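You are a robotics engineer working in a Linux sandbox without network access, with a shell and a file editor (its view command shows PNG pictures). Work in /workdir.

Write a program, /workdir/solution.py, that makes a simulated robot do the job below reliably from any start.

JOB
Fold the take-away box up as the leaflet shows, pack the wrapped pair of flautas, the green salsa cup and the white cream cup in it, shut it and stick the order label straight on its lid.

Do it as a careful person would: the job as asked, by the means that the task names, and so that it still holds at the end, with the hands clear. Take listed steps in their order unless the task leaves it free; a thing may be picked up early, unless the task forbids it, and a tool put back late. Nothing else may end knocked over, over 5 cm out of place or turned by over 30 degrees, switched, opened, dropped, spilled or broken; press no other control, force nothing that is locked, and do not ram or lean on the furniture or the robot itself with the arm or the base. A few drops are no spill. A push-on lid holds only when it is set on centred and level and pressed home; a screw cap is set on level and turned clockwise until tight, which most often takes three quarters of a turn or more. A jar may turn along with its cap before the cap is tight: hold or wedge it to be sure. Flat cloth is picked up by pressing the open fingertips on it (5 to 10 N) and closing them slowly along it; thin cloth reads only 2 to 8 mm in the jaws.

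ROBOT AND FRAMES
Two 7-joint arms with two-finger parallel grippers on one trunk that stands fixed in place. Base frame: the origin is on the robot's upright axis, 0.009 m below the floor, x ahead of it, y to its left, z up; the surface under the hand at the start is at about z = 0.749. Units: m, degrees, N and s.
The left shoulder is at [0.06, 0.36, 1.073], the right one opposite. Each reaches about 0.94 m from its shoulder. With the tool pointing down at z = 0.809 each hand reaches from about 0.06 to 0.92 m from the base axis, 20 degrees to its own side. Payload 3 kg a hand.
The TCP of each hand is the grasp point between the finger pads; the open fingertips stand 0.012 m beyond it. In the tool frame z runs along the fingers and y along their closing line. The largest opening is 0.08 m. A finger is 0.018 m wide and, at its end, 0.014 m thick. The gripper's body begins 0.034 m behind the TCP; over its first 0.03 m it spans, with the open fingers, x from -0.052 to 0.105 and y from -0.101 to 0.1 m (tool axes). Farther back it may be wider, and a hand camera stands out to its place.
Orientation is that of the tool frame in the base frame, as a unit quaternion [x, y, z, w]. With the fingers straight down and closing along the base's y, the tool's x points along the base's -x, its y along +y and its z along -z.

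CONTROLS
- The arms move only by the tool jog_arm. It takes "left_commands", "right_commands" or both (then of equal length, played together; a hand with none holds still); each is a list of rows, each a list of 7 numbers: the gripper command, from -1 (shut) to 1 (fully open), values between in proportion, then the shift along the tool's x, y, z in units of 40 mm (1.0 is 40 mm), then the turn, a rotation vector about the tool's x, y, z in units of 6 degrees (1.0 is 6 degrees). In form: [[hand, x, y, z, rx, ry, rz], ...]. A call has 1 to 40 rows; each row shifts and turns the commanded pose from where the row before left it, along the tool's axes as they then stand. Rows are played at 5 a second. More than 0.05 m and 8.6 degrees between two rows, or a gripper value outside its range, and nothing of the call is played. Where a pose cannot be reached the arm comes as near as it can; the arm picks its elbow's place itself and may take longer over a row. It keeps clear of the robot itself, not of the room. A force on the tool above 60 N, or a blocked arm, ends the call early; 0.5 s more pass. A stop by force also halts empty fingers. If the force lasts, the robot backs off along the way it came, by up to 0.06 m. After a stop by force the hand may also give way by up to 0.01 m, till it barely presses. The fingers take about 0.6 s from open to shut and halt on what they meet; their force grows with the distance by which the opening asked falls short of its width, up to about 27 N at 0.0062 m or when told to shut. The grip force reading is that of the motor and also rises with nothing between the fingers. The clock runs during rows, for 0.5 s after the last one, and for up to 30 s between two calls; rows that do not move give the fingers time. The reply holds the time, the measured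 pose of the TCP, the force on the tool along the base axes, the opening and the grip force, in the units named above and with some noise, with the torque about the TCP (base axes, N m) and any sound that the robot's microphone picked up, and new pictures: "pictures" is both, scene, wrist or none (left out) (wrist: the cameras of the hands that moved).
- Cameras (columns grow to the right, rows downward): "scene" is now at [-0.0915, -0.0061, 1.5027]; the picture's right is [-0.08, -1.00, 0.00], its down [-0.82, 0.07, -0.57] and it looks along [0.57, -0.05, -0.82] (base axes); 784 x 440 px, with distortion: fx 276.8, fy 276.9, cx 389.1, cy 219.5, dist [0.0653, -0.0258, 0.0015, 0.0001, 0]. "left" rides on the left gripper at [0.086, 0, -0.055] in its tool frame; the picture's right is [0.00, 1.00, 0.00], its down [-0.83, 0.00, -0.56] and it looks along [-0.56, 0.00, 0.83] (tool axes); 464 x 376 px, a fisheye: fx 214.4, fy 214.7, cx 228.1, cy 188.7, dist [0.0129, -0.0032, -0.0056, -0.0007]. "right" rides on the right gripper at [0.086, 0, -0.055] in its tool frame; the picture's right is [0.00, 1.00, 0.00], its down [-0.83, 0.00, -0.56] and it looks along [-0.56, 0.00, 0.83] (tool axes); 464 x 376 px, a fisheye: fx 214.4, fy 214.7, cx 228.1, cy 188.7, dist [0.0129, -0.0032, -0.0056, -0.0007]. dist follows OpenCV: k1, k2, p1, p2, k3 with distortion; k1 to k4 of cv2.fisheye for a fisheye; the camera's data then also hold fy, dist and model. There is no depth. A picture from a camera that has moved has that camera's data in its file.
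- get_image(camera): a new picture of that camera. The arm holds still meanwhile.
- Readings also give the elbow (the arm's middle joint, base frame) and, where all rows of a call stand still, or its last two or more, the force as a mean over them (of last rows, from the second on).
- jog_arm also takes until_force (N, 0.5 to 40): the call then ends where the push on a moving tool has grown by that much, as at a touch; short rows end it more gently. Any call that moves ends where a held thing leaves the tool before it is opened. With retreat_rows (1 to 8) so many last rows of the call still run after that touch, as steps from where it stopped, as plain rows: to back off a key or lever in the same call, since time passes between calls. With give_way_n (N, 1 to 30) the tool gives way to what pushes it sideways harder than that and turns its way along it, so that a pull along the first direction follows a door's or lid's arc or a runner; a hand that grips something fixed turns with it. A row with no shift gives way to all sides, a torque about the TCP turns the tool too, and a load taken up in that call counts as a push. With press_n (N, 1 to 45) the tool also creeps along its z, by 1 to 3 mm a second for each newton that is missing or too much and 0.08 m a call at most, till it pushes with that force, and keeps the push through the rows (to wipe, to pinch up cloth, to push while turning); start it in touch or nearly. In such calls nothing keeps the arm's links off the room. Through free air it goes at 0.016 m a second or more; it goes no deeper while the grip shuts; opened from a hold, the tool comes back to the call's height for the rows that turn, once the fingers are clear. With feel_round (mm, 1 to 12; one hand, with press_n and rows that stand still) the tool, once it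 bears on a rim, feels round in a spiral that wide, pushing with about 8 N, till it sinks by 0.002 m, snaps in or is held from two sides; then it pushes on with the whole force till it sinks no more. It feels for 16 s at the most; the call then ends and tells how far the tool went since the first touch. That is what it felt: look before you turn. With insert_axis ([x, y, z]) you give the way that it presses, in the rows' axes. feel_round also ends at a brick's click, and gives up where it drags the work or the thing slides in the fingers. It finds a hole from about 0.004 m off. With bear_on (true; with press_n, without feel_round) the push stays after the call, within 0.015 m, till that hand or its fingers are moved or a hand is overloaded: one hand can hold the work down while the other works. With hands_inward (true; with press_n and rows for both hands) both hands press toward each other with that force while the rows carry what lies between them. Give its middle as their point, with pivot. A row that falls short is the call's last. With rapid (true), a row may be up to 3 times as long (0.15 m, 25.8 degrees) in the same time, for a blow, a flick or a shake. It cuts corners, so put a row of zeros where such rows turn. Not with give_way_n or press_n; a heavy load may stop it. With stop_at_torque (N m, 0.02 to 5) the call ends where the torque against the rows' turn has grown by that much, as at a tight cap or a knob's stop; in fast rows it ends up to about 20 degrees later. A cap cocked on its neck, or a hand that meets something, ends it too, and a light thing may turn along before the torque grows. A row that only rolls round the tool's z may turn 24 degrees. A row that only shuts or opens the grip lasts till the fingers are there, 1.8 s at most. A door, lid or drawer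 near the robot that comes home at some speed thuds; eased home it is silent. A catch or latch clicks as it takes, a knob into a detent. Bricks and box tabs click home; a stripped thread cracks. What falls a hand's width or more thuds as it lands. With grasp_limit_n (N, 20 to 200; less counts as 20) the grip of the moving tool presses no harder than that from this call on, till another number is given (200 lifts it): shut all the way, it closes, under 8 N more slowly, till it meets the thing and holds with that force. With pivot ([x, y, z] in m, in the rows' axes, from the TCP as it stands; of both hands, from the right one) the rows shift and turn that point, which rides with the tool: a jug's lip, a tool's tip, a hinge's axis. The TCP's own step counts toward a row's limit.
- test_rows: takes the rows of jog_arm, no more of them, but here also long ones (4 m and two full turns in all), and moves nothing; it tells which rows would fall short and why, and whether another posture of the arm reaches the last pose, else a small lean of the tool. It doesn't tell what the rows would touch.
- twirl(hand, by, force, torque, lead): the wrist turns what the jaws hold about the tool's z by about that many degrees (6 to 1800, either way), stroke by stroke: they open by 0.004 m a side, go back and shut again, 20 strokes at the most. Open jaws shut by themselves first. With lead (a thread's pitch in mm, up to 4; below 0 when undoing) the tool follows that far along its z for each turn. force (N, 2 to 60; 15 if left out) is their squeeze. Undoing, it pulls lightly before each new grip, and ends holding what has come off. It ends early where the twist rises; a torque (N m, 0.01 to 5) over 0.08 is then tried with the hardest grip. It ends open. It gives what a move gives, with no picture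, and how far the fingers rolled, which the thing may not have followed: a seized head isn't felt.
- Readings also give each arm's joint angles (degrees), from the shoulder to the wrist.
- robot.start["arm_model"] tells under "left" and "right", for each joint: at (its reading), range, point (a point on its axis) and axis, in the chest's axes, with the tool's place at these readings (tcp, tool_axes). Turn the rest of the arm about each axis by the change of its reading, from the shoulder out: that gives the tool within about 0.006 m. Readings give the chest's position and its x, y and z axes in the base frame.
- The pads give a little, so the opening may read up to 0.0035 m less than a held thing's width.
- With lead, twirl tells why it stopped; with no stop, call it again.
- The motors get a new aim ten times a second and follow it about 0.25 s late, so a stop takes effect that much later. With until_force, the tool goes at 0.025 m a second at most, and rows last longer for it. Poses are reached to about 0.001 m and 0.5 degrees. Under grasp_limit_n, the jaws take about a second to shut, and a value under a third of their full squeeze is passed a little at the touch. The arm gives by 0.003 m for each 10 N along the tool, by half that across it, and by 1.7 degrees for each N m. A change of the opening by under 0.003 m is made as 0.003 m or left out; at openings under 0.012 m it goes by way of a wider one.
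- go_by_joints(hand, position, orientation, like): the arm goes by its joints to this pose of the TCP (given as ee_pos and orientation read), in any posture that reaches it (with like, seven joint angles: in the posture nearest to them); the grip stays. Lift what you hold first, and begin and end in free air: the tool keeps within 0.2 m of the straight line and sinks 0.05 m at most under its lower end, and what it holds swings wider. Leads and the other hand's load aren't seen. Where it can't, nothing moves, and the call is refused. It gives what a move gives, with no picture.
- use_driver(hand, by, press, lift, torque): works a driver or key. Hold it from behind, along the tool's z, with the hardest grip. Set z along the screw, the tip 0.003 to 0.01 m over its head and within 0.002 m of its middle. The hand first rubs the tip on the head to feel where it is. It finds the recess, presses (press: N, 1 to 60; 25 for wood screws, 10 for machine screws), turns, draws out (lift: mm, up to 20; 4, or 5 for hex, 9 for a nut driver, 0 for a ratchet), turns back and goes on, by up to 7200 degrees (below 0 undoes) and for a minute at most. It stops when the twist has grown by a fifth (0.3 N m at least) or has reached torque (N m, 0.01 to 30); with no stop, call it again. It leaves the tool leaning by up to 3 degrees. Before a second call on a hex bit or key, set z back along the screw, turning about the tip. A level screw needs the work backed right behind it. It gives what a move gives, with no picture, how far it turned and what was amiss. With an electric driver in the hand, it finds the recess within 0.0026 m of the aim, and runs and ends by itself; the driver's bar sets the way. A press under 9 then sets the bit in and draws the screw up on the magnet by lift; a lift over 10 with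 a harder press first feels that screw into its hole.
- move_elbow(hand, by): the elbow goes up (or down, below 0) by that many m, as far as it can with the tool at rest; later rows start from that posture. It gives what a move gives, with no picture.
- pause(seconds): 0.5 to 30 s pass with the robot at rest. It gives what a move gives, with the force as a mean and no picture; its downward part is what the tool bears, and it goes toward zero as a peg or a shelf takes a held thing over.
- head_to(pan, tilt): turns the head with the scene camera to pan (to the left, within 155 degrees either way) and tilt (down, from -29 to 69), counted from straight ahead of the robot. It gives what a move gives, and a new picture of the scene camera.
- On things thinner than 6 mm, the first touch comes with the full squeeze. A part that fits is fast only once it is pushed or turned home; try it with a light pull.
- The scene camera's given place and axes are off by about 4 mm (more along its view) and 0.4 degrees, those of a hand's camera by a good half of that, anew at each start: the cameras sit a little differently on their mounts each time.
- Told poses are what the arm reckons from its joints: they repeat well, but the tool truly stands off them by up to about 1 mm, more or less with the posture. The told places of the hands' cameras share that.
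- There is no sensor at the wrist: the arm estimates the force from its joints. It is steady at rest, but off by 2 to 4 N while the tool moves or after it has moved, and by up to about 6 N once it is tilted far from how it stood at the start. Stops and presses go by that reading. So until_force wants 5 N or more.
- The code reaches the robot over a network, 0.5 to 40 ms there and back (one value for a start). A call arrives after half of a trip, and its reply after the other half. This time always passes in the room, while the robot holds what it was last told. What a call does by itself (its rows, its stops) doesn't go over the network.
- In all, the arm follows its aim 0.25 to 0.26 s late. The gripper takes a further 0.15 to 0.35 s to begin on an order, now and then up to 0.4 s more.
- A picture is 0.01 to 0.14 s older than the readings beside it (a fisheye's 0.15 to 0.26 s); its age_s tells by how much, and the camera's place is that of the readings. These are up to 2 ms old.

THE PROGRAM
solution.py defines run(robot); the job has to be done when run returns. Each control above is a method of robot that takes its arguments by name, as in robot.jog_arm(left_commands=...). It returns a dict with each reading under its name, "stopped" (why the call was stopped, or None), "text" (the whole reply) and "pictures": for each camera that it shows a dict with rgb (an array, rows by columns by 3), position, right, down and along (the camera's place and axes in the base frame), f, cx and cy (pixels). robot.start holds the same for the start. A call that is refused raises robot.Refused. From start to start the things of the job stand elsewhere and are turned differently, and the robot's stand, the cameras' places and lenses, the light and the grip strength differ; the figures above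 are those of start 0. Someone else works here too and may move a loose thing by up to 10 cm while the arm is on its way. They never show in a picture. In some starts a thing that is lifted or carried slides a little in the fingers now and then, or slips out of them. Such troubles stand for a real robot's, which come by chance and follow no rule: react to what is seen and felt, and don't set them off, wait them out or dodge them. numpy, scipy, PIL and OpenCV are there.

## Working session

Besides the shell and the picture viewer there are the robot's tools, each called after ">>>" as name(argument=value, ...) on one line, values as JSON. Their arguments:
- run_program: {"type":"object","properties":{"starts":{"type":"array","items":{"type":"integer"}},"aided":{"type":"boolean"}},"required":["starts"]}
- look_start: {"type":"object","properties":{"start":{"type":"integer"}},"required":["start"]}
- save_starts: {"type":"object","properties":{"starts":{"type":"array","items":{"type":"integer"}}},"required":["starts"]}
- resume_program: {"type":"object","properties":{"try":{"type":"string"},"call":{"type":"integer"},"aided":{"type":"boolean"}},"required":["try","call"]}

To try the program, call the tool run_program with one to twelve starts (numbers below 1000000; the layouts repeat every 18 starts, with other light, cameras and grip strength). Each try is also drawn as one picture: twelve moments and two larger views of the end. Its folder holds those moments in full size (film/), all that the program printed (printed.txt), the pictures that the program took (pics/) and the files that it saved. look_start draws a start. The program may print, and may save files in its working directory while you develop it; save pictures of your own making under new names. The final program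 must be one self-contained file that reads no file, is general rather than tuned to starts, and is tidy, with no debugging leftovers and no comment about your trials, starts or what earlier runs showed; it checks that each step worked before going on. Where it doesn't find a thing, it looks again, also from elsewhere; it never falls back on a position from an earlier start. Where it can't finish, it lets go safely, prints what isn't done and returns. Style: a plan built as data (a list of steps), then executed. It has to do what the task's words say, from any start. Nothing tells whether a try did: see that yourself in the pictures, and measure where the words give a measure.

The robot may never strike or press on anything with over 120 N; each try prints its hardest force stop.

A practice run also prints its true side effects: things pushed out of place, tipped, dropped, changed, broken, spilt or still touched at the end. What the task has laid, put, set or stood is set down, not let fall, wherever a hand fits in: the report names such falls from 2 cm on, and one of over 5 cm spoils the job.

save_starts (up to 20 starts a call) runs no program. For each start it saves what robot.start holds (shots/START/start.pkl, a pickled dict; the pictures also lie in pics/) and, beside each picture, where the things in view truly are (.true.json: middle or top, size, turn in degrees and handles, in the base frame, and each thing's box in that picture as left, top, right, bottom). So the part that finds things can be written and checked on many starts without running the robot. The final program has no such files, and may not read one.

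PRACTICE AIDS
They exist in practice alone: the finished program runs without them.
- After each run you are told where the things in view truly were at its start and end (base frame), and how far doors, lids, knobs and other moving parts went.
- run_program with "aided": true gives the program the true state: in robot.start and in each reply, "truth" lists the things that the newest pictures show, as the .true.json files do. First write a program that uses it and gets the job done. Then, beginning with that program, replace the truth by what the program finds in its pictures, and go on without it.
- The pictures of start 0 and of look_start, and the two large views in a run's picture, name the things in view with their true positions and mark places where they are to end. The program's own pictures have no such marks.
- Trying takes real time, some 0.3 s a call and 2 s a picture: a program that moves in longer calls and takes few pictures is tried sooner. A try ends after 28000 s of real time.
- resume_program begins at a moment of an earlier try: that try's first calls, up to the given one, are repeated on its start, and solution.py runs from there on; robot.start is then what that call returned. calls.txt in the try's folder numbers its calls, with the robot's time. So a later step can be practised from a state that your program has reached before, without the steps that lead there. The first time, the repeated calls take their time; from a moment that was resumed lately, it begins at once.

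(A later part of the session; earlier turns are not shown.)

View /workdir/tmp/hook.png

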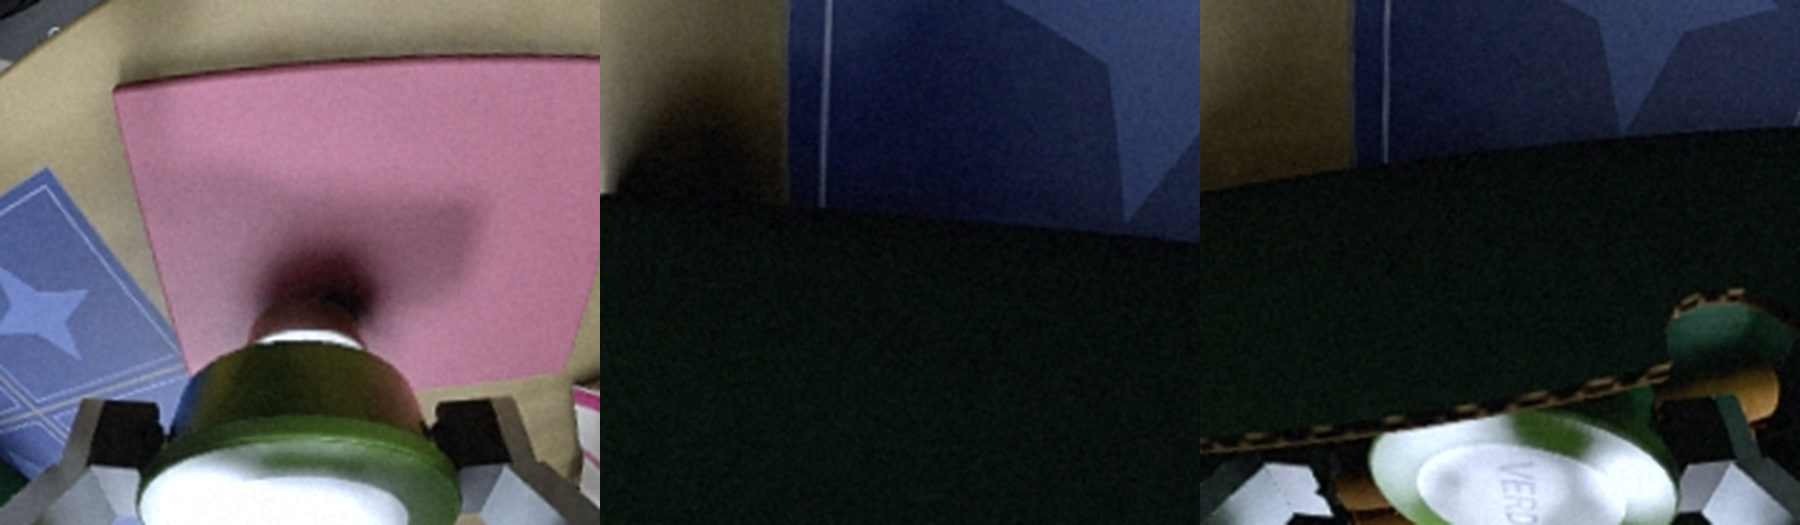

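```bash
cd /workdir && wc -l src/*.py && cat src/g_job.py
```

```text
   14 src/a_head.py
  238 src/b_motion.py
   52 src/c_box.py
  227 src/d_sight.py
  167 src/e_find.py
  136 src/f_aims.py
  685 src/g_job.py
   74 src/h_plan.py
 1593 total


# ---------------------------------------------------------------- the work

Load = namedtuple('Load', 'width grip spot')


def both(*aims):
    return {side: list(aims) for side in NAME}


def need(condition, trouble):
    if not condition:
        raise Trouble(trouble)


class Job:
    """The steps of the job. Each raises Trouble where it did not work."""

    def __init__(self, robot):
        self.robot = robot
        self.arms = Arms(robot)
        self.eyes = Eyes(robot, self.arms)
        self.gauge_views, self.edge, self.work_x = [], None, None
        self.holder = None  # the side whose hand holds the box
        self.load = None  # the food in the left hand
        self.slips = 0  # how many times the food at hand slid out of the fingers
        self.label_slip = 0, 0  # how far the held label lies ahead and is turned

    def move(self, paths, frame=None, **options):
        return self.arms.move({side: [aim.on(side) for aim in aims] for side, aims in paths.items()},
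                              frame or self.eyes.box, **options)

    def hand(self, side, frame=None):
        return lambda *aims, **options: self.move({side: aims}, frame, **options)

    def stand_by(self, side, *aims):
        """Takes a free hand through open air to where it waits or looks."""
        self.hand(side)(*aims)
        self.arms.untwist(side)

    def here(self, side):
        """The hand's aim in the box frame, written for the right hand."""
        aim, box = self.arms.aim[side], self.eyes.box
        return Aim(box.from_base(aim.at((0, 0, 0))), rz(-box.yaw) @ aim.attitude, aim.opening).on(side)

    def see_box(self, sides, *loose):
        """Measures the box with the cameras of these free hands; where that fails, again from higher up."""
        cameras = [NAME[side] for side in sides]
        try:
            return self.eyes.find_box(self.eyes.look(*cameras), *loose)
        except Trouble:
            aims = {side: self.arms.aim[side] for side in sides}
            self.arms.move({side: [aim.but((0, 0, 80))] for side, aim in aims.items()}, speed=120)
            views = self.eyes.look(*cameras, 'scene')
            return self.eyes.find_box(views, *loose)

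    def box_moved(self, *sides):
        """Checks that the box still stands where it was, and follows it if not."""
        known = self.eyes.box
        if self.see_box(sides) > 6:
            return True
        self.eyes.box = known
        return False

    def search(self, side, places, height, find, what):
        """Looks down on one place after the other, till find gives something for the views and the place."""
        for place in places:
            self.arms.move({side: [looking_at(side, place, self.eyes.box.origin[2] + height)]})
            self.arms.untwist(side)
            found = find(self.eyes.look(NAME[side]), place)
            if found is not None:
                return found
        raise Trouble(f'the {what} is not to be seen')

    def holds(self, side, least, most, what):
        """Checks a grip by its width, and limits its force till the hand opens again."""
        need(least < self.arms.width(side) < most, f'the {NAME[side]} hand does not hold {what}')
        if self.arms.squeeze(side) > HOLDING_FORCE + 3:
            self.hand(side)(self.here(side), grasp_limit_n=HOLDING_FORCE)

    def pinch(self, side, aim, what):
        """Grips a single card. The jaws first set it straight, since a plain shut halts on slanted card."""
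        for openings in ((3.2,), (12, 4.2), (12, 3.2)):
            for opening in openings:
                self.hand(side)(aim.but(opening=opening), wait=4)
            self.hand(side)(aim.but(opening=0), wait=1)
            if self.arms.width(side) < 3.6:
                break
        self.holds(side, 1.5, 5, what)

    def roomy_place(self, x, left_reach, right_reach, y=-20.0):
        """The box's frame at that x, as near y as the board and the label feeder allow."""
        board, feeder = rim(self.eyes.board), rim(self.eyes.label.to_base(FEEDER))
        most = np.min(board[:, 1] - np.interp(board[:, 0] - x, *left_reach))
        least = np.max(feeder[:, 1] + np.interp(feeder[:, 0] - x, *right_reach))
        spare = np.clip((most - least) / 2, 0, 15)
        return Frame(x, min(max(y, least + spare), most - spare), self.eyes.box.origin[2], 0)

    def carry(self, side, left_reach, right_reach):
        """Takes the held box to where the next work has room. It is lifted a little, or its contents would wander."""
        hand, grip = self.hand(side), self.here(side)
        hand(grip.but((0, 0, 2.5)))
        self.eyes.box = self.roomy_place(self.work_x, left_reach, right_reach)
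        hand(grip.but((0, 0, 2.5)), speed=60)
        hand(grip)

    def back_off(self):
        """The hands that don't hold the box draw back along their fingers and rise."""
        clear = (self.eyes.box.origin[2] if self.eyes.box else 0) + 150
        for side in NAME:
            aim = self.arms.aim[side]
            if side != self.holder and aim.place[2] < clear:
                out = aim.but(back=50)
                self.arms.move({side: [out, out.but((0, 0, max(clear - out.place[2], 0)))]}, speed=80)

    def give_up(self):
        """Sets down what is carried, opens the hands and takes them clear."""
        if self.load:
            self.back_off()
            hand, grip = self.hand(LEFT, self.load.spot), self.load.grip
            hand(upright(0, 0, 120, grip), upright(0, 0, 40, grip), speed=100)
            hand(upright(0, 0, 2, grip), speed=15, until_force=6)
        self.holder = self.load = None
        self.arms.move({side: [aim.but(opening=min(self.arms.width(side) + 20, 80))] for side, aim in self.arms.aim.items()},
                       wait=4)
        self.back_off()

    # ---- the flat blank

    def survey(self):
        """Finds the blank, the board, the label and the table's edge, and gauges the hand cameras on the blank."""
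        eyes = self.eyes
        views = eyes.views_in(self.robot.start)
        for pan in (20, -20):
            if eyes.find_blank(views):
                break
            reply = self.robot.head_to(pan=pan, tilt=55)
            views += eyes.views_in(reply)
        need(eyes.box or eyes.find_blank(views), 'the flat box is not to be seen')
        scene = [view for view in views if view.camera == 'scene']
        middle = Frame(*eyes.box.to_base((60, 0, 0)), 0)
        over = {LEFT: middle.to_base((-30, 380, BOARD)), RIGHT: middle.to_base((-30, -380, FEEDER_HEIGHT))}
        board, label = eyes.find_board(scene, over[LEFT], 300), eyes.find_label(scene, over[RIGHT], 260)
        over = {LEFT: over[LEFT] if board is None else board.mean(0), RIGHT: label.origin if label else over[RIGHT]}
        self.arms.move({side: [looking_at(side, over[side], middle.origin[2] + 220)] for side in NAME})
        close = eyes.look('left', 'right')
        self.gauge_views = [view for view in views if view.camera != 'scene'] + close
        for aim in (upright(-40, -190, 260, 80, 90), upright(20, -150, 170, 80, 170)):
            self.move(both(aim), middle)
            self.gauge_views += eyes.look('left', 'right')
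        eyes.gauge(self.gauge_views, 15)

        table = eyes.box.origin[2]
        self.edge = find_table_edge(scene + self.gauge_views[4:], table) or find_table_edge(self.gauge_views, table)
        need(self.edge, "the table's edge is not to be seen")
        over[LEFT][2], over[RIGHT][2] = table + BOARD, table + FEEDER_HEIGHT
        eyes.board, eyes.label = eyes.find_board(close[:1], over[LEFT]), eyes.find_label(close[1:], over[RIGHT])
        if eyes.board is None:
            eyes.board = self.search(LEFT, round_about(over[LEFT]), 240, eyes.find_board, 'board')
        eyes.label = eyes.label or self.search(RIGHT, round_about(over[RIGHT]), 200, eyes.find_label, 'label')
        eyes.food = dict.fromkeys((FLAUTAS, SALSA, CREAM), Frame(*eyes.board.mean(0), 0))

    def slide_to_edge(self):
        """The hands, set into notches of the blank, slide it till its front wall overhangs the table."""
        def corners(*poses):
            return {side: [(in_corner(-side, *pose) if turned_right else in_gap(*pose)).but((0, 0, lift[side]))
                           for pose in poses] for side in NAME}

        eyes, lift = self.eyes, dict.fromkeys(NAME, 0.0)
        turned_right = eyes.box.yaw < -12
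        self.move(corners((130, 10)))
        self.see_box(NAME)
        for _ in range(4):
            self.move(corners((25, 10)))
            if self.see_box(NAME) < 5:
                break
            self.gauge_views = []
        self.move(corners((7, 10)), speed=60)
        need(self.move(corners((-10, 10)), speed=10, until_force=6), 'the table was not felt')
        self.move({side: [self.here(side).but((0, 0, -1.5))] for side in NAME}, wait=1)
        touch = {side: self.arms.measured(side).at((-9, 0, 0))[2] for side in NAME}
        eyes.box.origin[2] = table = np.mean(list(touch.values()))
        if self.gauge_views:
            eyes.gauge(self.gauge_views, 0.2)
        self.gauge_views, eyes.box.origin[2] = [], table
        lift = {side: touch[side] - table for side in NAME}
        self.move(corners((0.5, 10), (0.5, 1)), speed=30)

        goal = eyes.box
        for _ in range(3):
            goal = self.roomy_place(goal.origin[0] + 102 - self.edge.from_base(goal.origin)[0], FLAP_SWEEP, FLAP_SWEEP)
        goal.yaw, self.work_x = self.edge.yaw, np.clip(450, goal.origin[0] + 5, goal.origin[0] + 95)
        way = np.linspace([*eyes.box.origin, eyes.box.yaw], [*goal.origin, goal.yaw], 11)[1:]
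        self.arms.move({side: [Frame(*pose).aim(aims[0].on(side)) for pose in way]
                        for side, aims in corners((0.5, 1)).items()}, speed=50)
        eyes.box = goal
        self.move(corners((1, 6), (130, 6)), speed=100)
        self.see_box(NAME)
        miss = *goal.from_base(eyes.box.origin)[:2], eyes.box.yaw - goal.yaw
        need(np.all(np.abs(miss) < (8, 16, 4)), 'the flat box did not follow to the table edge')

    def take_front_wall(self):
        left, right = self.hand(LEFT), self.hand(RIGHT)
        clear = under_front_edge(0, 10, radius=192)
        self.move({RIGHT: [ON_BACK_WALL.but((0, -60, 100)), ON_BACK_WALL.but((0, 0, 10))],
                   LEFT: [upright(-60, -130, 110, 80, 90), clear.but((0, 0, 30))]})
        right(ON_BACK_WALL.but((0, 0, -7)), speed=30)
        left(clear, under_front_edge(0, 10), speed=40)
        left(*[under_front_edge(*pose) for pose in ((2, 16), (5, 25), (10, 35), (20, 38, 4), (30, 38, 7.5), (42, 36, 10))],
             speed=100)
        left(round_front_wall(54, 54, 80), speed=80)
        self.pinch(LEFT, round_front_wall(54, 54), 'the front wall')
        self.holder = LEFT
        right(ON_BACK_WALL.but((0, 0, 10)), ON_BACK_WALL.but((60, -200, 160)))

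    def bend_back_wall(self):
        """Tips the floor over the back crease, while the right hand keeps the blank's far end from sliding away."""
        def held(tilt, slope, up=0, share=1.0):
            return round_front_wall(tilt, slope).but((-share * nearer, 0, up))

        def pin(z, v=-62):
            return Aim((275 - nearer, v, z), rx(35) @ rz(-90), 0, (-9, 0, 0))

        left, right = self.hand(LEFT), self.hand(RIGHT)
        ahead, across = self.eyes.box.to_base((275, 37, 0))[:2] - SHOULDER[LEFT]
        nearer = np.clip(ahead - np.sqrt(max(730 ** 2 - across ** 2, 0)), 0, 125)  # keeps the wrist within reach
        self.stand_by(RIGHT, pin(130, -260))
        left(held(58, 68, 18, 0), held(67, 84, 18), held(72, 98, 5), speed=130)
        right(pin(70), pin(12), speed=180)
        right(pin(-1), speed=25)
        left(held(85, 100, 3), held(100, 108, 3), held(114, 116, 2), speed=80)
        right(pin(60), pin(130, -260), speed=180)
        left(held(124, 118, 1), held(136, 120), speed=80, wait=10)
        self.arms.move({RIGHT: [looking_at(RIGHT, self.eyes.box.to_base((60, -360, 0)), self.eyes.box.origin[2] + 200)]})
        left(held(115, 100, 2), held(95, 81, 3), held(75, 62, 2), held(60, 54, 1), speed=130)
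        left(*[held(*pose) for pose in ((48, 54, 1), (46, 54, 6, 0), (40, 58, 0, 0), (30, 65, 1, 0),
                                        (20, 72, 2, 0), (10, 80, 3, 0), (0, 90, 4, 0))], speed=100)
        self.eyes.box = self.roomy_place(self.work_x, FLAT_FLAP, WALL_WORK)
        self.move({LEFT: [held(0, 90, 4, 0)], RIGHT: [ASIDE]}, speed=120)
        self.holds(LEFT, 1.5, 5, 'the front wall')
        self.eyes.creases.update(front=90, back=60)
        self.see_box([RIGHT], 'back')
        need(self.eyes.creases['back'] > 45, 'the back wall does not stay up')

    def hold_front_wall(self):
        """The right hand keeps the wall up while the left one grips anew, leaning out of the way."""
        left, right, grip = self.hand(LEFT), self.hand(RIGHT), HOLDS[RIGHT][0]
        helping = round_front_wall(0, 90, 30, v=-80, out=30)
        right(helping.but(back=70))
        right(helping, speed=80)
        self.pinch(RIGHT, helping, 'the front wall')
        left(self.here(LEFT).but(opening=14), wait=2)
        left(grip.but(opening=14))
        self.pinch(LEFT, grip.but((0, 0, 1)), 'the front wall')
        right(helping, wait=3)
        self.move({RIGHT: [helping.but(back=70), ASIDE], LEFT: [grip.but((0, 0, -1))]})
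        self.arms.untwist(RIGHT)
        self.see_box([RIGHT], 'back')

    # ---- the sides

    def fold_ears(self, side):
        hand = self.hand(side)
        hand(at_ear(-88, -145, 140, 35), at_ear(-88, -135, 90, 35))
        hand(at_ear(-88, -135, 38, 35), speed=80)
        hand(at_ear(-55, -127, 38, 40), at_ear(-32, -106, 38, 40), at_ear(-28, -80, 38, 45, 0, -10), speed=100)
        hand(at_ear(-28, -135, 38, 45), at_ear(-10, -170, 45, 30, 80), at_ear(108, -165, 45, 35, 80, 0, 40), speed=150)
        hand(at_ear(108, -136, 36, 35, 80, 0, 40), speed=100)
        hand(at_ear(55, -128, 38, 40, 80, 5, 40), at_ear(36, -108, 38, 48, 80, 10, 40), speed=100)
        hand(at_ear(25, -106, 38, 52, 50, 0, 25), wait=2)
        hand(at_ear(25, -68, 33, 57, 50, 0, 25), speed=60, wait=12)
        hand(at_ear(25, -135, 38, 45, 50, 0, 25), speed=60)
        self.stand_by(side, at_ear(-10, -180, 70, 40, 80), ASIDE)
        ears = [f'{NAME[side]} front ear', f'{NAME[side]} back ear']
        self.eyes.creases.update(dict.fromkeys(ears, 75))
        self.see_box([side], 'back', *ears)
        need(all(self.eyes.creases[ear] > 45 for ear in ears), 'an ear does not stay in')

    def raise_side(self, side):
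        """The other hand tilts the box, so that this one gets round the flat side flap and bends it up."""
        def tilted(aim):
            return aim.turned(rx(-tilt), (0, edge, 0))

        hand, (_, edge, tilt) = self.hand(side), HOLDS[side]
< truncated lines 296-419 >
...    self.eyes.creases.update(lid=-59, tuck=70)
        self.see_box([LEFT], 'lid', 'tuck')
        need(self.eyes.creases['lid'] < -45 and self.eyes.creases['tuck'] > 45, 'the lid does not stay back')

    def raise_lid(self):
        hand, start = self.hand(LEFT), self.eyes.creases['lid'] - 10
        hand(upright(60, -200, 230, 60, 20), behind_lid(start).but((12, 0, 120)))
        hand(behind_lid(start).but((12, 0, 0)), speed=100)
        hand(*map(behind_lid, np.linspace(start, 0, 6)), speed=80, wait=10)
        hand(behind_lid(-15), behind_lid(-30), behind_lid(-45), behind_lid(-45).but((0, 0, 80)), speed=120)
        self.stand_by(LEFT, BESIDE_LID)
        self.eyes.creases['lid'] = -24
        self.see_box([LEFT], 'lid', 'tuck')

    def shut_lid(self):
        """The hand, astride the lid's front crease, keeps the tuck flap bent till it is inside the front wall."""
        hand, lid, tuck = self.hand(LEFT), self.eyes.creases['lid'], self.eyes.creases['tuck']
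        above = on_tuck(lid, tuck, 51, 62, 13.5).but((14, 0, 16))
        hand(above.but((0, 0, 30)))
        hand(above, on_tuck(lid + 3, 90, 51, 62, 13.5), on_tuck(lid + 8, 112, 51, 62, 13.5), speed=60)
        hand(on_tuck(-8, 114, 39, 55), astride_lid_crease(-3, 112, 24, 39), speed=40, ease=True, wait=2)
        hand(astride_lid_crease(-3, 112, 34), speed=40, ease=True)
        self.unclamp(RIGHT)
        hand(*[astride_lid_crease(lid, 106, short) for lid, short in ((12, 48), (22, 57), (34, 64))], speed=35, ease=True)
        for more in (0, 8, 16):
            way = [astride_lid_crease(lid, tuck + more, 66, along) for lid, tuck, along in TUCKING]
            hand(*way[:3], speed=35, ease=True)
            jammed = hand(*way[3:], speed=25, ease=True, until_force=20)
            if not jammed:
                break
        need(not jammed, 'the tuck flap does not go in')
        hand(astride_lid_crease(74, 109, 66, 26), on_lid(76, 66, -3, 80), speed=25, ease=True)
        jammed = hand(*[on_lid(lid, 65, lean, 80) for lid, lean in ((81, 4), (85, 14), (91, 24))],
                      speed=25, wait=2, until_force=30)
        hand(on_lid(91, 65, 24, 80).but((0, 0, 40)), speed=40)
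        need(not jammed, 'the lid does not go down')
        self.eyes.creases.update({'lid': 90, 'tuck': 90, 'back': 90, 'left wing': 90, 'right wing': 90})

    def check_lid(self):
        """Presses the lid home again if it stands open."""
        hand = self.hand(LEFT)
        for _ in range(3):
            self.stand_by(LEFT, OVER_LID)
            self.see_box(NAME, 'lid')
            if self.eyes.creases['lid'] > 87:
                return
            hand(upright(-30, -70, 130, 0, 90))
            hand(upright(-30, -70, 63, 0, 90), speed=25, wait=3, until_force=25)
            hand(upright(-30, -70, 130, 0, 90), speed=40)
        need(self.eyes.creases['lid'] > 80, 'the lid does not stay shut')

    # ---- the food

    def see_food(self, name, views, place, reach=190):
        """Finds a piece of food near a place, on the board or beside it."""
        eyes, table = self.eyes, self.eyes.box.origin[2]
        frame = eyes.find_food(views, name, (*place[:2], table + BOARD), reach)
        if frame and cv2.pointPolygonTest(np.float32(eyes.board[:, :2]), frame.origin[:2].tolist(), True) < -15:
            frame = eyes.find_food(views, name, (*frame.origin[:2], table), 20)
        eyes.food[name] = frame or eyes.food[name]
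        return frame

    def see_packed(self, name, u, v, reach):
        """Looks for a piece of food near that place in the box. Gives its place there."""
        eyes = self.eyes
        for aim in (upright(-10, 0, 115, 80, 90), upright(0, 0, 130, 80))[::1 if name == FLAUTAS else -1]:
            self.hand(LEFT)(aim, speed=150)
            frame = eyes.find_food(eyes.look('left'), name, eyes.box.to_base((u, v, CARD)), reach)
            if frame:
                return eyes.box.from_base(frame.origin)
        return None

    def grip_yaw(self, name):
        food = self.eyes.food
        if name == FLAUTAS:
            return wrap(food[name].yaw + 60, 180) - 60
        others = np.array([frame.origin for other, frame in food.items() if other != name] + [self.eyes.box.origin])

        def room(yaw):
            fingers = Frame(*food[name].origin, yaw).to_base([(0, -50, 0), (0, 50, 0)])
            return min(np.linalg.norm(fingers[:, None] - others, axis=2).min(), 65) - abs(yaw + 30) / 20

        return max(range(-120, 61, 10), key=room)

    def hover_over(self, name, opening):
        """Comes down over a piece of food, following it if it is moved. Gives the views of it where it lies."""
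        def all_food(views, place):
            return {other: self.see_food(other, views, place) for other in eyes.food}[name]

        eyes, heights, views = self.eyes, [110, 40], []
        places = [eyes.food[name].origin, eyes.box.to_base((0, 200, 0)), *round_about(eyes.board.mean(0))]
        self.search(LEFT, places, 190, all_food, name)
        for _ in range(8):
            old = eyes.food[name]
            self.hand(LEFT, Frame(*old.origin, self.grip_yaw(name)))(upright(0, 0, heights[0], opening), speed=140)
            views += eyes.look('left')
            new = self.see_food(name, views[-1:], old.origin, 130)
            need(new, f'the {name} is no longer to be seen')
            moved = np.linalg.norm(new.origin - old.origin) + abs(wrap(new.yaw - old.yaw, 180)) / 2
            views = views if moved < 5 else views[-1:]
            heights = heights[1:] if moved < (20 if heights[0] > 50 else 5) else heights
            if not heights:
                return views
        raise Trouble(f'the {name} does not lie still')

    def reach_round(self, name, width, height):
        """Lowers the open fingers on both sides of a piece of food. Gives the frame of that grip."""
        spot = Frame(*self.eyes.food[name].origin, lean_and_yaw(self.arms.aim[LEFT].attitude, LEFT)[1])
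        hand = self.hand(LEFT, spot)
        hand(upright(0, 0, 36, width + 17), wait=1)
        need(not hand(upright(0, 0, height, width + 17), speed=25, until_force=8), f'a finger landed beside the {name}')
        return spot

    def close_softly(self, hand, aim):
        """Closes the left hand to about the aim's opening, without a hard squeeze. Gives the opening that was asked.

        The jaws go by whole millimetres from where they stand, and shut hard on a thing if their step ends short of
        the opening asked. So their place is read closely first, and a little less than a whole step is asked for.
        """
        start, places = self.arms.width(LEFT), []
        for way in (3, 0, 4, 7, 2, 6):
            hand(aim.but(opening=start - way))
            places.append(self.arms.width(LEFT) + way)
        start = (min(places) + max(places)) / 2
        opening = start - round(start - aim.opening) + 0.3
        hand(aim.but(opening=opening), wait=4)
        return opening

    def pick_flautas(self):
        self.hover_over(FLAUTAS, 70)
        spot = self.reach_round(FLAUTAS, FLAUTAS_WIDTH, 8)
        hand = self.hand(LEFT, spot)
        grip = self.close_softly(hand, upright(0, 0, 8, FLAUTAS_WIDTH - 2.5 - min(self.slips, 2) / 2))
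        self.load = Load(FLAUTAS_WIDTH, grip, spot)
        hand(upright(0, 0, 20, grip), speed=30)
        hand(upright(0, 0, 100, grip), speed=100)

    def pick_cup(self, name):
        """The thin cup is not squeezed: the fingers close round its narrow foot, and it hangs by its rim."""
        width = self.eyes.measure_cup(self.hover_over(name, 80), self.eyes.food[name])
        spot = self.reach_round(name, width, 8)
        hand = self.hand(LEFT, spot)
        hand(upright(0, 0, -10, width + 17), speed=10, until_force=6)
        spot.origin[2] = self.arms.measured(LEFT).place[2]
        grip = self.close_softly(hand, upright(0, 0, 1, width - 2.9 - min(self.slips, 2)))
        self.load = Load(width, grip, spot)
        hand(upright(0, 0, 9, grip), speed=20)
        hand(upright(0, 0, 105, grip), speed=100)
        if self.eyes.find_food(self.eyes.look('left'), name, spot.origin, 15):
            hand(upright(0, 0, 36, grip), speed=100)
            hand(upright(0, 0, 36, 80), wait=3)
            self.load, self.slips = None, self.slips + 1
            raise Trouble(f'the {name} did not come along')

    def pack_flautas(self):
        """Lays the flautas midway between the side walls, since the lid's wings have to pass their ends."""
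        def held(u, v, z):
            return Aim((u, v, z), rz(90) @ rx(-8), grip)

        if not self.load:
            self.pick_flautas()
        eyes, hand, (width, grip, _) = self.eyes, self.hand(LEFT), self.load
        hand(held(-30, -170, 115), held(-20, 0, 110), speed=150)
        need(not self.box_moved(RIGHT), 'the box has been moved')
        slip = eyes.find_held_flautas(eyes.look('left'), Frame(*eyes.box.to_base((-20, 0, 115)), eyes.box.yaw))
        if slip is None:
            self.load, self.slips = None, self.slips + 1
            raise Trouble('the flautas are not in the fingers')
        hand(held(0, slip, 72), held(0, slip, 38), speed=60)
        hand(held(0, slip, 26), speed=20)
        self.load = None
        hand(held(0, slip, 26).but(opening=width + 8), wait=4)
        hand(held(-4, slip, 80).but(opening=width + 8), speed=80)
        need(self.see_packed(FLAUTAS, 0, 0, 50) is not None, 'the flautas are not in the box')
        del eyes.food[FLAUTAS]
        self.slips = 0

    def push_flautas(self):
        """A finger pushes the flautas to the back wall, while the right hand holds the box down."""
        left, right = self.hand(LEFT), self.hand(RIGHT)
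        self.stand_by(RIGHT, ASIDE)
        self.see_box([RIGHT])
        place = self.see_packed(FLAUTAS, 0, 0, 50)
        need(place is not None, 'the flautas are not in the box')
        v = -np.clip(place[1], -20, 30)
        right(on_side_wall(130).but((0, -70, 0)), on_side_wall(80))
        right(on_side_wall(56), speed=15, until_force=8)
        right(self.here(RIGHT).but((0, 0, -2)), wait=1)
        left(upright(-90, v, 90, 80, 90), speed=120)
        left(upright(-90, v, 30, 80, 90), speed=70)
        left(upright(-90, v, 20, 80, 90), upright(-46, v, 20, 80, 90), speed=30)
        left(upright(-56, v, 20, 80, 90), upright(-56, v, 100, 80, 90), speed=80)
        self.stand_by(RIGHT, on_side_wall(90), on_side_wall(130).but((0, -70, 0)), ASIDE)
        self.see_box([RIGHT])
        place = self.see_packed(FLAUTAS, 20, 0, 50)
        need(place is not None and place[0] > 24, 'the flautas leave no room for the cups')
        left(upright(-30, -200, 150, 80, 90))

    def pack_cup(self, name, v):
        """The hand leans a little as it sets the cup down, so that its palm clears the side wall."""
        if not self.load:
            self.pick_cup(name)
        hand, (width, grip, _) = self.hand(LEFT), self.load
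        down = Aim((-24, v + 4 * np.sign(v), 12.5), rx(9 * np.sign(v)), grip)
        hand(upright(-30, -200, 108, grip), upright(-24, v, 100, grip), speed=150)
        need(not self.box_moved(RIGHT), 'the box has been moved')
        hand(upright(-24, v, 40, grip), speed=60)
        hand(down, speed=20, until_force=8)
        down = self.here(LEFT)
        need(down.place[2] < 20, f'something is in the way of the {name}')
        self.load = None
        hand(down.but(opening=width + 7), wait=4)
        hand(down.but((0, 0, 28), opening=width + 7), speed=50)
        if name == SALSA:  # it is pushed on to the right, to make room for the other cup
            hand(upright(-24, -26, 40, 13), speed=60, wait=2)
            hand(upright(-24, -26, 22, 13), upright(-24, 61 - width, 22, 13), speed=35)
            hand(upright(-24, -10, 22, 13), upright(-24, -10, 50, 13), speed=60)
            v = 81 - width / 2
        hand(self.here(LEFT).but((0, 0, 60)), speed=100)
        need(self.see_packed(name, -24, -v, 24) is not None, f'the {name} is not in the box')
        del self.eyes.food[name]
        hand(upright(-30, -200, 150, 80))

    # ---- the label

    def take_label(self):
        """Peels the label off its feeder, holds it over the lid and sees how it hangs in the fingers."""
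        eyes, shown = self.eyes, round_label((-35, -60, 120))
        eyes.label = self.search(RIGHT, round_about(eyes.label.origin), FEEDER_HEIGHT + 110, eyes.find_label, 'label')
        hand, corner = self.hand(RIGHT, eyes.label), round_label((-48, -26, 0), 32, opening=40)
        hand(Aim((-80, -50, 35), rx(30), 40), corner.but((-5, -30, 0)), speed=150)
        hand(corner, speed=50)
        hand(corner.but(opening=0), wait=6)
        hand(corner.but((52, 0, 112), opening=0), speed=40)
        self.box_moved(LEFT)
        self.move({RIGHT: [round_label((0, -240, 190), 15), shown.but((0, 0, 65))], LEFT: [OVER_LID]}, speed=120)
        self.hand(RIGHT)(shown, speed=50)
        self.hand(LEFT)(upright(75, 30, 150, 80, 170), speed=120)
        grip = Frame(*eyes.box.to_base(shown.place), eyes.box.yaw)
        hang = eyes.find_held_label(eyes.look('left'), grip)
        need(hang, 'the label is not in the fingers')
        self.label_slip = grip.from_base(hang.origin)[0], hang.yaw - grip.yaw

    def lay_label(self):
        """The label's drooping far end is set on the lid and pinned there, then the right fingers slide off it."""
        def held(u, roll, opening=0):
            return round_label((u - ahead, -59.5 - abs(turn), 110), 0, roll, opening).turned(rz(turn), (-41, -60, 0))

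        def pin(z):
            return upright(47, 36, z, 36, 170)

        left, right = self.hand(LEFT), self.hand(RIGHT)
        ahead, askew = self.label_slip
        turn = -askew - 1.4  # the sagging label turns to the left as it lies down
        right(held(-41, 0), held(-41, 6), held(-41, 12), held(-41, 18), held(-38, 18), speed=30)
        left(pin(100), speed=80)
        left(pin(72), speed=40)
        left(pin(63), speed=15, wait=3)
        right(held(-38, 18, 24), wait=4)
        right(held(-82, 18, 24), speed=20)
        right(held(-95, 10, 24).but((0, -60, 55)), ASIDE, speed=150)
        left(pin(72), speed=10)
        left(upright(0, 20, 150, 80, 180), speed=120)
        self.see_box(NAME, 'lid')

    def press_label(self):
        eyes, hand = self.eyes, self.hand(LEFT)
        label = eyes.fit_label(eyes.look('left'), Frame(*eyes.box.to_base((0, -40, LID_TOP)), eyes.box.yaw))
        need(label, 'the label is not on the lid')
        u0, v0, _ = eyes.box.from_base(label.origin)
        for opening, places in ((0, (47, 28, 9, -9, -28, -47)), (36, (-47, -28, -9, 9, 28, 47, -35))):
            hand(upright(u0 + places[0], -v0, 90, opening), speed=150)
            for u in places:
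                hand(upright(u0 + u, -v0, 76, opening), speed=80)
                hand(upright(u0 + u, -v0, 61 + u / 40, opening), speed=20, wait=1)
                hand(upright(u0 + u, -v0, 76, opening), speed=20)
        hand(upright(0, -40, 150, 80), speed=120)
```

```bash
cd /workdir && cat src/a_head.py src/b_motion.py src/h_plan.py
```

```text
"""Folds the take-away box, packs it, shuts it and labels it.

Lengths are in mm and angles in degrees. The box frame has its origin on the table
under the middle of the box's floor, u (x) toward the lid, v (y) to the left, z up.
"""
import re
from collections import namedtuple
from contextlib import suppress

import cv2
import numpy as np
from scipy import ndimage
from scipy.spatial.transform import Rotation


# ---------------------------------------------------------------- poses and motion

LEFT, RIGHT = 1, -1
NAME = {LEFT: 'left', RIGHT: 'right'}
SHOULDER = {LEFT: np.array([60.0, 360.0]), RIGHT: np.array([60.0, -360.0])}
TIP = 12.0
HOLDING_FORCE, NO_LIMIT = 35, 200
DOWN = np.diag([-1.0, 1.0, -1.0])
MIRROR = np.diag([1.0, -1.0, 1.0])


class Trouble(Exception):
    """A step did not go as planned."""


def sin(angle):
    return np.sin(np.radians(angle))


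def cos(angle):
    return np.cos(np.radians(angle))


def wrap(angle, period=360.0):
    return (angle + period / 2) % period - period / 2


def rx(a):
    return np.array([[1, 0, 0], [0, cos(a), -sin(a)], [0, sin(a), cos(a)]])


def ry(a):
    return np.array([[cos(a), 0, sin(a)], [0, 1, 0], [-sin(a), 0, cos(a)]])


def rz(a):
    return np.array([[cos(a), -sin(a), 0], [sin(a), cos(a), 0], [0, 0, 1]])


def turn_between(a, b):
    """The rotation vector, in a's axes, that turns a into b."""
    return Rotation.from_matrix(a.T @ b).as_rotvec(degrees=True)


class Aim:
    """A place for a point of the hand, with the hand's attitude and opening.

    The attitude is the turn from the upright hand that has its camera toward -x.
    The point is given in tool axes from the middle between the fingertips.
    """

    def __init__(self, place, attitude, opening=0.0, point=(0, 0, 0)):
        self.place = np.array(place, float)
        self.attitude = attitude
        self.opening = opening
        self.point = np.array(point, float)

    @property
    def axes(self):
        return self.attitude @ DOWN

    def at(self, point):
        return self.place + self.axes @ (np.array(point, float) - self.point)

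    def but(self, shift=(0, 0, 0), back=0.0, opening=None):
        """The same aim, shifted, drawn back along the fingers or opened otherwise."""
        return Aim(self.place + shift - back * self.axes[:, 2], self.attitude,
                   self.opening if opening is None else opening, self.point)

    def turned(self, turn, about):
        return Aim(turn @ (self.place - about) + about, turn @ self.attitude, self.opening, self.point)

    def on(self, side):
        """This aim, written for the right side, on the given side."""
        if side == RIGHT:
            return self
        return Aim(MIRROR @ self.place, MIRROR @ self.attitude @ MIRROR, self.opening, MIRROR @ self.point)


class Frame:
    """An upright frame on the table."""

    def __init__(self, x, y, z, yaw):
        self.origin = np.array([x, y, z], float)
        self.yaw = float(yaw)

    def to_base(self, points):
        return np.asarray(points, float) @ rz(self.yaw).T + self.origin

    def from_base(self, points):
        return (np.asarray(points, float) - self.origin) @ rz(self.yaw)

    def gap(self, other):
        """How far a point 60 mm from the origin may move on the way to the other frame."""
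        return np.linalg.norm(self.origin - other.origin) + 60 * abs(sin(self.yaw - other.yaw))

    def aim(self, aim):
        return Aim(self.to_base(aim.place), rz(self.yaw) @ aim.attitude, aim.opening, aim.point)


BASE = Frame(0, 0, 0, 0)


def lean_and_yaw(attitude, side):
    """Splits an attitude into a lean and a yaw within the wrist's range on that side."""
    up = attitude[:, 2]
    axis = np.array([-up[1], up[0], 0.0])
    lean = axis * np.arctan2(np.hypot(*up[:2]), up[2]) / max(np.hypot(*up[:2]), 1e-9)
    rest = Rotation.from_rotvec(-lean).as_matrix() @ attitude
    return lean, wrap(np.degrees(np.arctan2(rest[1, 0], rest[0, 0])) + 45 * side) - 45 * side


def row(start, end):
    """The jog row that leads from one aim to the next."""
    shift = (end.at((0, 0, -TIP)) - start.at((0, 0, -TIP))) @ start.axes
    return [end.opening / 40 - 1, *(shift / 40), *(turn_between(start.axes, end.axes) / 6)]


def between(side, start, end, count, ease=False):
    """So many evenly spaced aims from start to end. With ease the opening changes evenly too."""
    (lean0, yaw0), (lean1, yaw1) = lean_and_yaw(start.attitude, side), lean_and_yaw(end.attitude, side)
    origin, opening = start.at(end.point), start.opening if ease else end.opening
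    return [Aim(origin + share * (end.place - origin),
                Rotation.from_rotvec(lean0 + share * (lean1 - lean0)).as_matrix() @ rz(yaw0 + share * (yaw1 - yaw0)),
                opening + share * (end.opening - opening), end.point) for share in np.arange(1, count + 1) / count]


def row_count(side, start, end, speed, ease):
    way = max(np.linalg.norm(end.place - start.at(end.point)), ease * abs(end.opening - start.opening))
    count = max(1, int(np.ceil(way / (speed / 5))))
    while True:
        aims = [start] + between(side, start, end, count)
        rows = np.array([row(a, b) for a, b in zip(aims, aims[1:])])
        if np.linalg.norm(rows[:, 1:4], axis=1).max() < 1.15 and np.linalg.norm(rows[:, 4:], axis=1).max() < 1.35:
            return count
        count += 1


class Arms:
    """Plays lists of aims as rows, and keeps the commanded poses and the last readings."""

    def __init__(self, robot):
        self.robot = robot
        self.reading = robot.start
        self.clicks = 0
        self.aim = {side: self.measured(side, min(self.width(side), 80.0)) for side in NAME}

    def measured(self, side, opening=None):
        axes = Rotation.from_quat(self.reading[NAME[side] + '_orientation']).as_matrix()
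        place = 1000 * np.array(self.reading[NAME[side] + '_ee_pos']) + TIP * axes[:, 2]
        return Aim(place, axes @ DOWN, self.aim[side].opening if opening is None else opening)

    def width(self, side):
        return 1000 * self.reading[NAME[side] + '_gripper_width']

    def squeeze(self, side):
        return self.reading[NAME[side] + '_grasp_force']

    def force(self, side):
        return np.array(self.reading.get(NAME[side] + '_mean force', self.reading[NAME[side] + '_force']))

    def take(self, reply):
        """Keeps a reply's readings and tells why its call was stopped, if it was."""
        self.reading = reply
        self.clicks += sum(line.count('click') for line in reply['text'].splitlines() if line.startswith('heard'))
        return reply['stopped']

    def rest(self, seconds):
        self.take(self.robot.pause(seconds=seconds))

    def steps(self, paths, speed, ease=False):
        """One aim a row for each hand, so that the hands pass their aims in step."""
        paths = {side: [self.aim[side]] + path for side, path in paths.items()}
        steps = {side: [] for side in paths}
        for i in range(max(map(len, paths.values())) - 1):
            legs = {side: (path[min(i, len(path) - 1)], path[min(i + 1, len(path) - 1)]) for side, path in paths.items()}
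            count = max(row_count(side, *leg, speed, ease) for side, leg in legs.items())
            for side, leg in legs.items():
                steps[side] += between(side, *leg, count, ease)
        if ease:  # the fingers lag behind the arm, so they get their orders a row early
            steps = {side: [a.but(opening=b.opening) for a, b in zip(aims, aims[1:] + aims[-1:])]
                     for side, aims in steps.items()}
        return steps

    def arrive(self, side, aims):
        """Notes the commanded pose. Rows are relative, so it is taken from the readings where it may have strayed."""
        aim, now = aims[-1], self.measured(side, aims[-1].opening)
        way, miss = (np.linalg.norm(now.place - other.at((0, 0, 0))) for other in (self.aim[side], aim))
        fell_short = re.search(NAME[side] + ' hand out of reach', self.reading['text'])
        free = np.linalg.norm(self.force(side)) < 6
        strayed = miss > 1.2 or np.linalg.norm(turn_between(aim.axes, now.axes)) > 0.8
        self.aim[side] = now if strayed and (free and way > 80 or fell_short and (free or miss > 8)) else aim

    def move(self, paths, frame=BASE, speed=240.0, wait=0, ease=False, **options):
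        """Leads the hands through their lists of aims. Tells whether a touch ended it."""
        steps = self.steps({side: [frame.aim(aim) for aim in path] for side, path in paths.items()}, speed, ease)
        steps = {side: aims + aims[-1:] * wait for side, aims in steps.items()}
        if all(aims[0].opening for aims in steps.values()):
            options['grasp_limit_n'] = NO_LIMIT
        while any(steps.values()):
            commands = {NAME[side] + '_commands': [row(a, b) for a, b in zip([self.aim[side]] + aims, aims[:40])]
                        for side, aims in steps.items()}
            stop = self.take(self.robot.jog_arm(**commands, **options))
            if not stop:
                for side, aims in steps.items():
                    self.arrive(side, aims[:40])
                steps = {side: aims[40:] for side, aims in steps.items()}
                continue
            asked, self.aim = self.aim, {side: self.measured(side, min(self.width(side), 80.0)) for side in NAME}
            for side in NAME:
                self.aim[side].opening = steps.get(side, [asked[side]])[-1].opening
            if 'until_force' in options and 'as much as was asked' in stop:
                return True
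            if 'left the tool' not in stop:
                raise Trouble(stop)
            # Card that slides between open fingers is reported as lost; the grips are checked by their width.
            done = int(re.search(r'row (\d+)', stop).group(1)) if 'row ' in stop else 40
            rest = {side: steps[side][done:] or steps[side][-1:] if side in steps else [asked[side]] for side in NAME}
            steps = self.steps(rest, max(speed, 60.0))
        return False

    def settle_arm(self, side, aim, like):
        """Takes the hand to an aim by the arm's joints, into a posture like the given one."""
        stop = self.take(self.robot.go_by_joints(
            hand=NAME[side], position=(aim.at((0, 0, -TIP)) / 1000).tolist(),
            orientation=Rotation.from_matrix(aim.axes).as_quat().tolist(), like=like))
        self.aim[side] = self.measured(side)
        if stop:
            raise Trouble(stop)

    def untwist(self, side):
        """Swings a free arm's elbow back into the upright plane; left alone it wanders into a joint's limit."""
        for _ in range(2):
            shoulder, lift, twist, *rest = map(float, self.reading[NAME[side] + '_joint angles'])
            if abs(twist) > 20:
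                with suppress(self.robot.Refused):
                    self.settle_arm(side, self.aim[side], [shoulder + twist, lift, 0.0, *rest])


# ---------------------------------------------------------------- the plan

Step = namedtuple('Step', 'what action arguments tries')


def step(what, action, *arguments, tries=1):
    return Step(what, action, arguments, tries)


PLAN = [
    step('survey the table', Job.survey, tries=2),
    step('slide the flat box to the table edge', Job.slide_to_edge, tries=4),
    step('take the front wall', Job.take_front_wall),
    step('bend the back and front walls up', Job.bend_back_wall),
    step('hold the front wall', Job.hold_front_wall),
    step('fold the right ears', Job.fold_ears, RIGHT, tries=2),
    step('raise the right side', Job.raise_side, RIGHT),
    step('square the right side', Job.square_first_side),
    step('lock the right side', Job.lock_side, RIGHT, -93.5),
    step('change hands', Job.change_hands),
    step('fold the left ears', Job.fold_ears, LEFT, tries=2),
    step('raise the left side', Job.raise_side, LEFT),
    step('stand the left side', Job.stand_second_side),
    step('lock the left side', Job.lock_side, LEFT, -100),
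    step('let go', Job.unclamp, LEFT),
    step('hold the left wall', Job.clamp, LEFT, tries=3),
    step('make room', Job.carry, LEFT, SHUT_BOX, WING_WORK),
    step('fold the right wing', Job.fold_wing, RIGHT, tries=3),
    step('let go', Job.unclamp, LEFT),
    step('hold the right wall', Job.clamp, RIGHT, tries=3),
    step('make room', Job.carry, RIGHT, OVER_BOARD, WALL_GRIP),
    step('fold the left wing', Job.fold_wing, LEFT, tries=3),
    step('make room', Job.carry, RIGHT, PACKING, WALL_GRIP),
    step('fold the tuck flap', Job.fold_tuck),
    step('let go', Job.unclamp, RIGHT),
    step('pack the flautas', Job.pack_flautas, tries=4),
    step('push the flautas to the back', Job.push_flautas, tries=3),
    step('pack the salsa cup', Job.pack_cup, SALSA, 30, tries=4),
    step('pack the cream cup', Job.pack_cup, CREAM, -30, tries=4),
    step('hold the right wall', Job.clamp, RIGHT, tries=3),
    step('make room', Job.carry, RIGHT, SHUT_BOX, LABEL_WORK),
    step('raise the lid', Job.raise_lid),
    step('shut the lid', Job.shut_lid),
    step('check the lid', Job.check_lid),
    step('take the label', Job.take_label, tries=2),
    step('lay the label', Job.lay_label),
    step('press the label', Job.press_label),
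    step('check the lid', Job.check_lid),
]


def perform(job, planned):
    """Tries a step as often as the plan allows. Tells whether it worked."""
    for attempt in range(planned.tries):
        try:
            if attempt:
                job.back_off()
            planned.action(job, *planned.arguments)
            return True
        except (Trouble, job.robot.Refused) as trouble:
            print(f'Trying to {planned.what}: {trouble}')
    return False


def run(robot):
    job = Job(robot)
    for index, planned in enumerate(PLAN):
        if not perform(job, planned):
            print('Not done:', ', '.join(later.what for later in PLAN[index:]))
            perform(job, step('let go', Job.give_up, tries=2))
            return
    print('The box is folded, packed, shut and labelled.')
```

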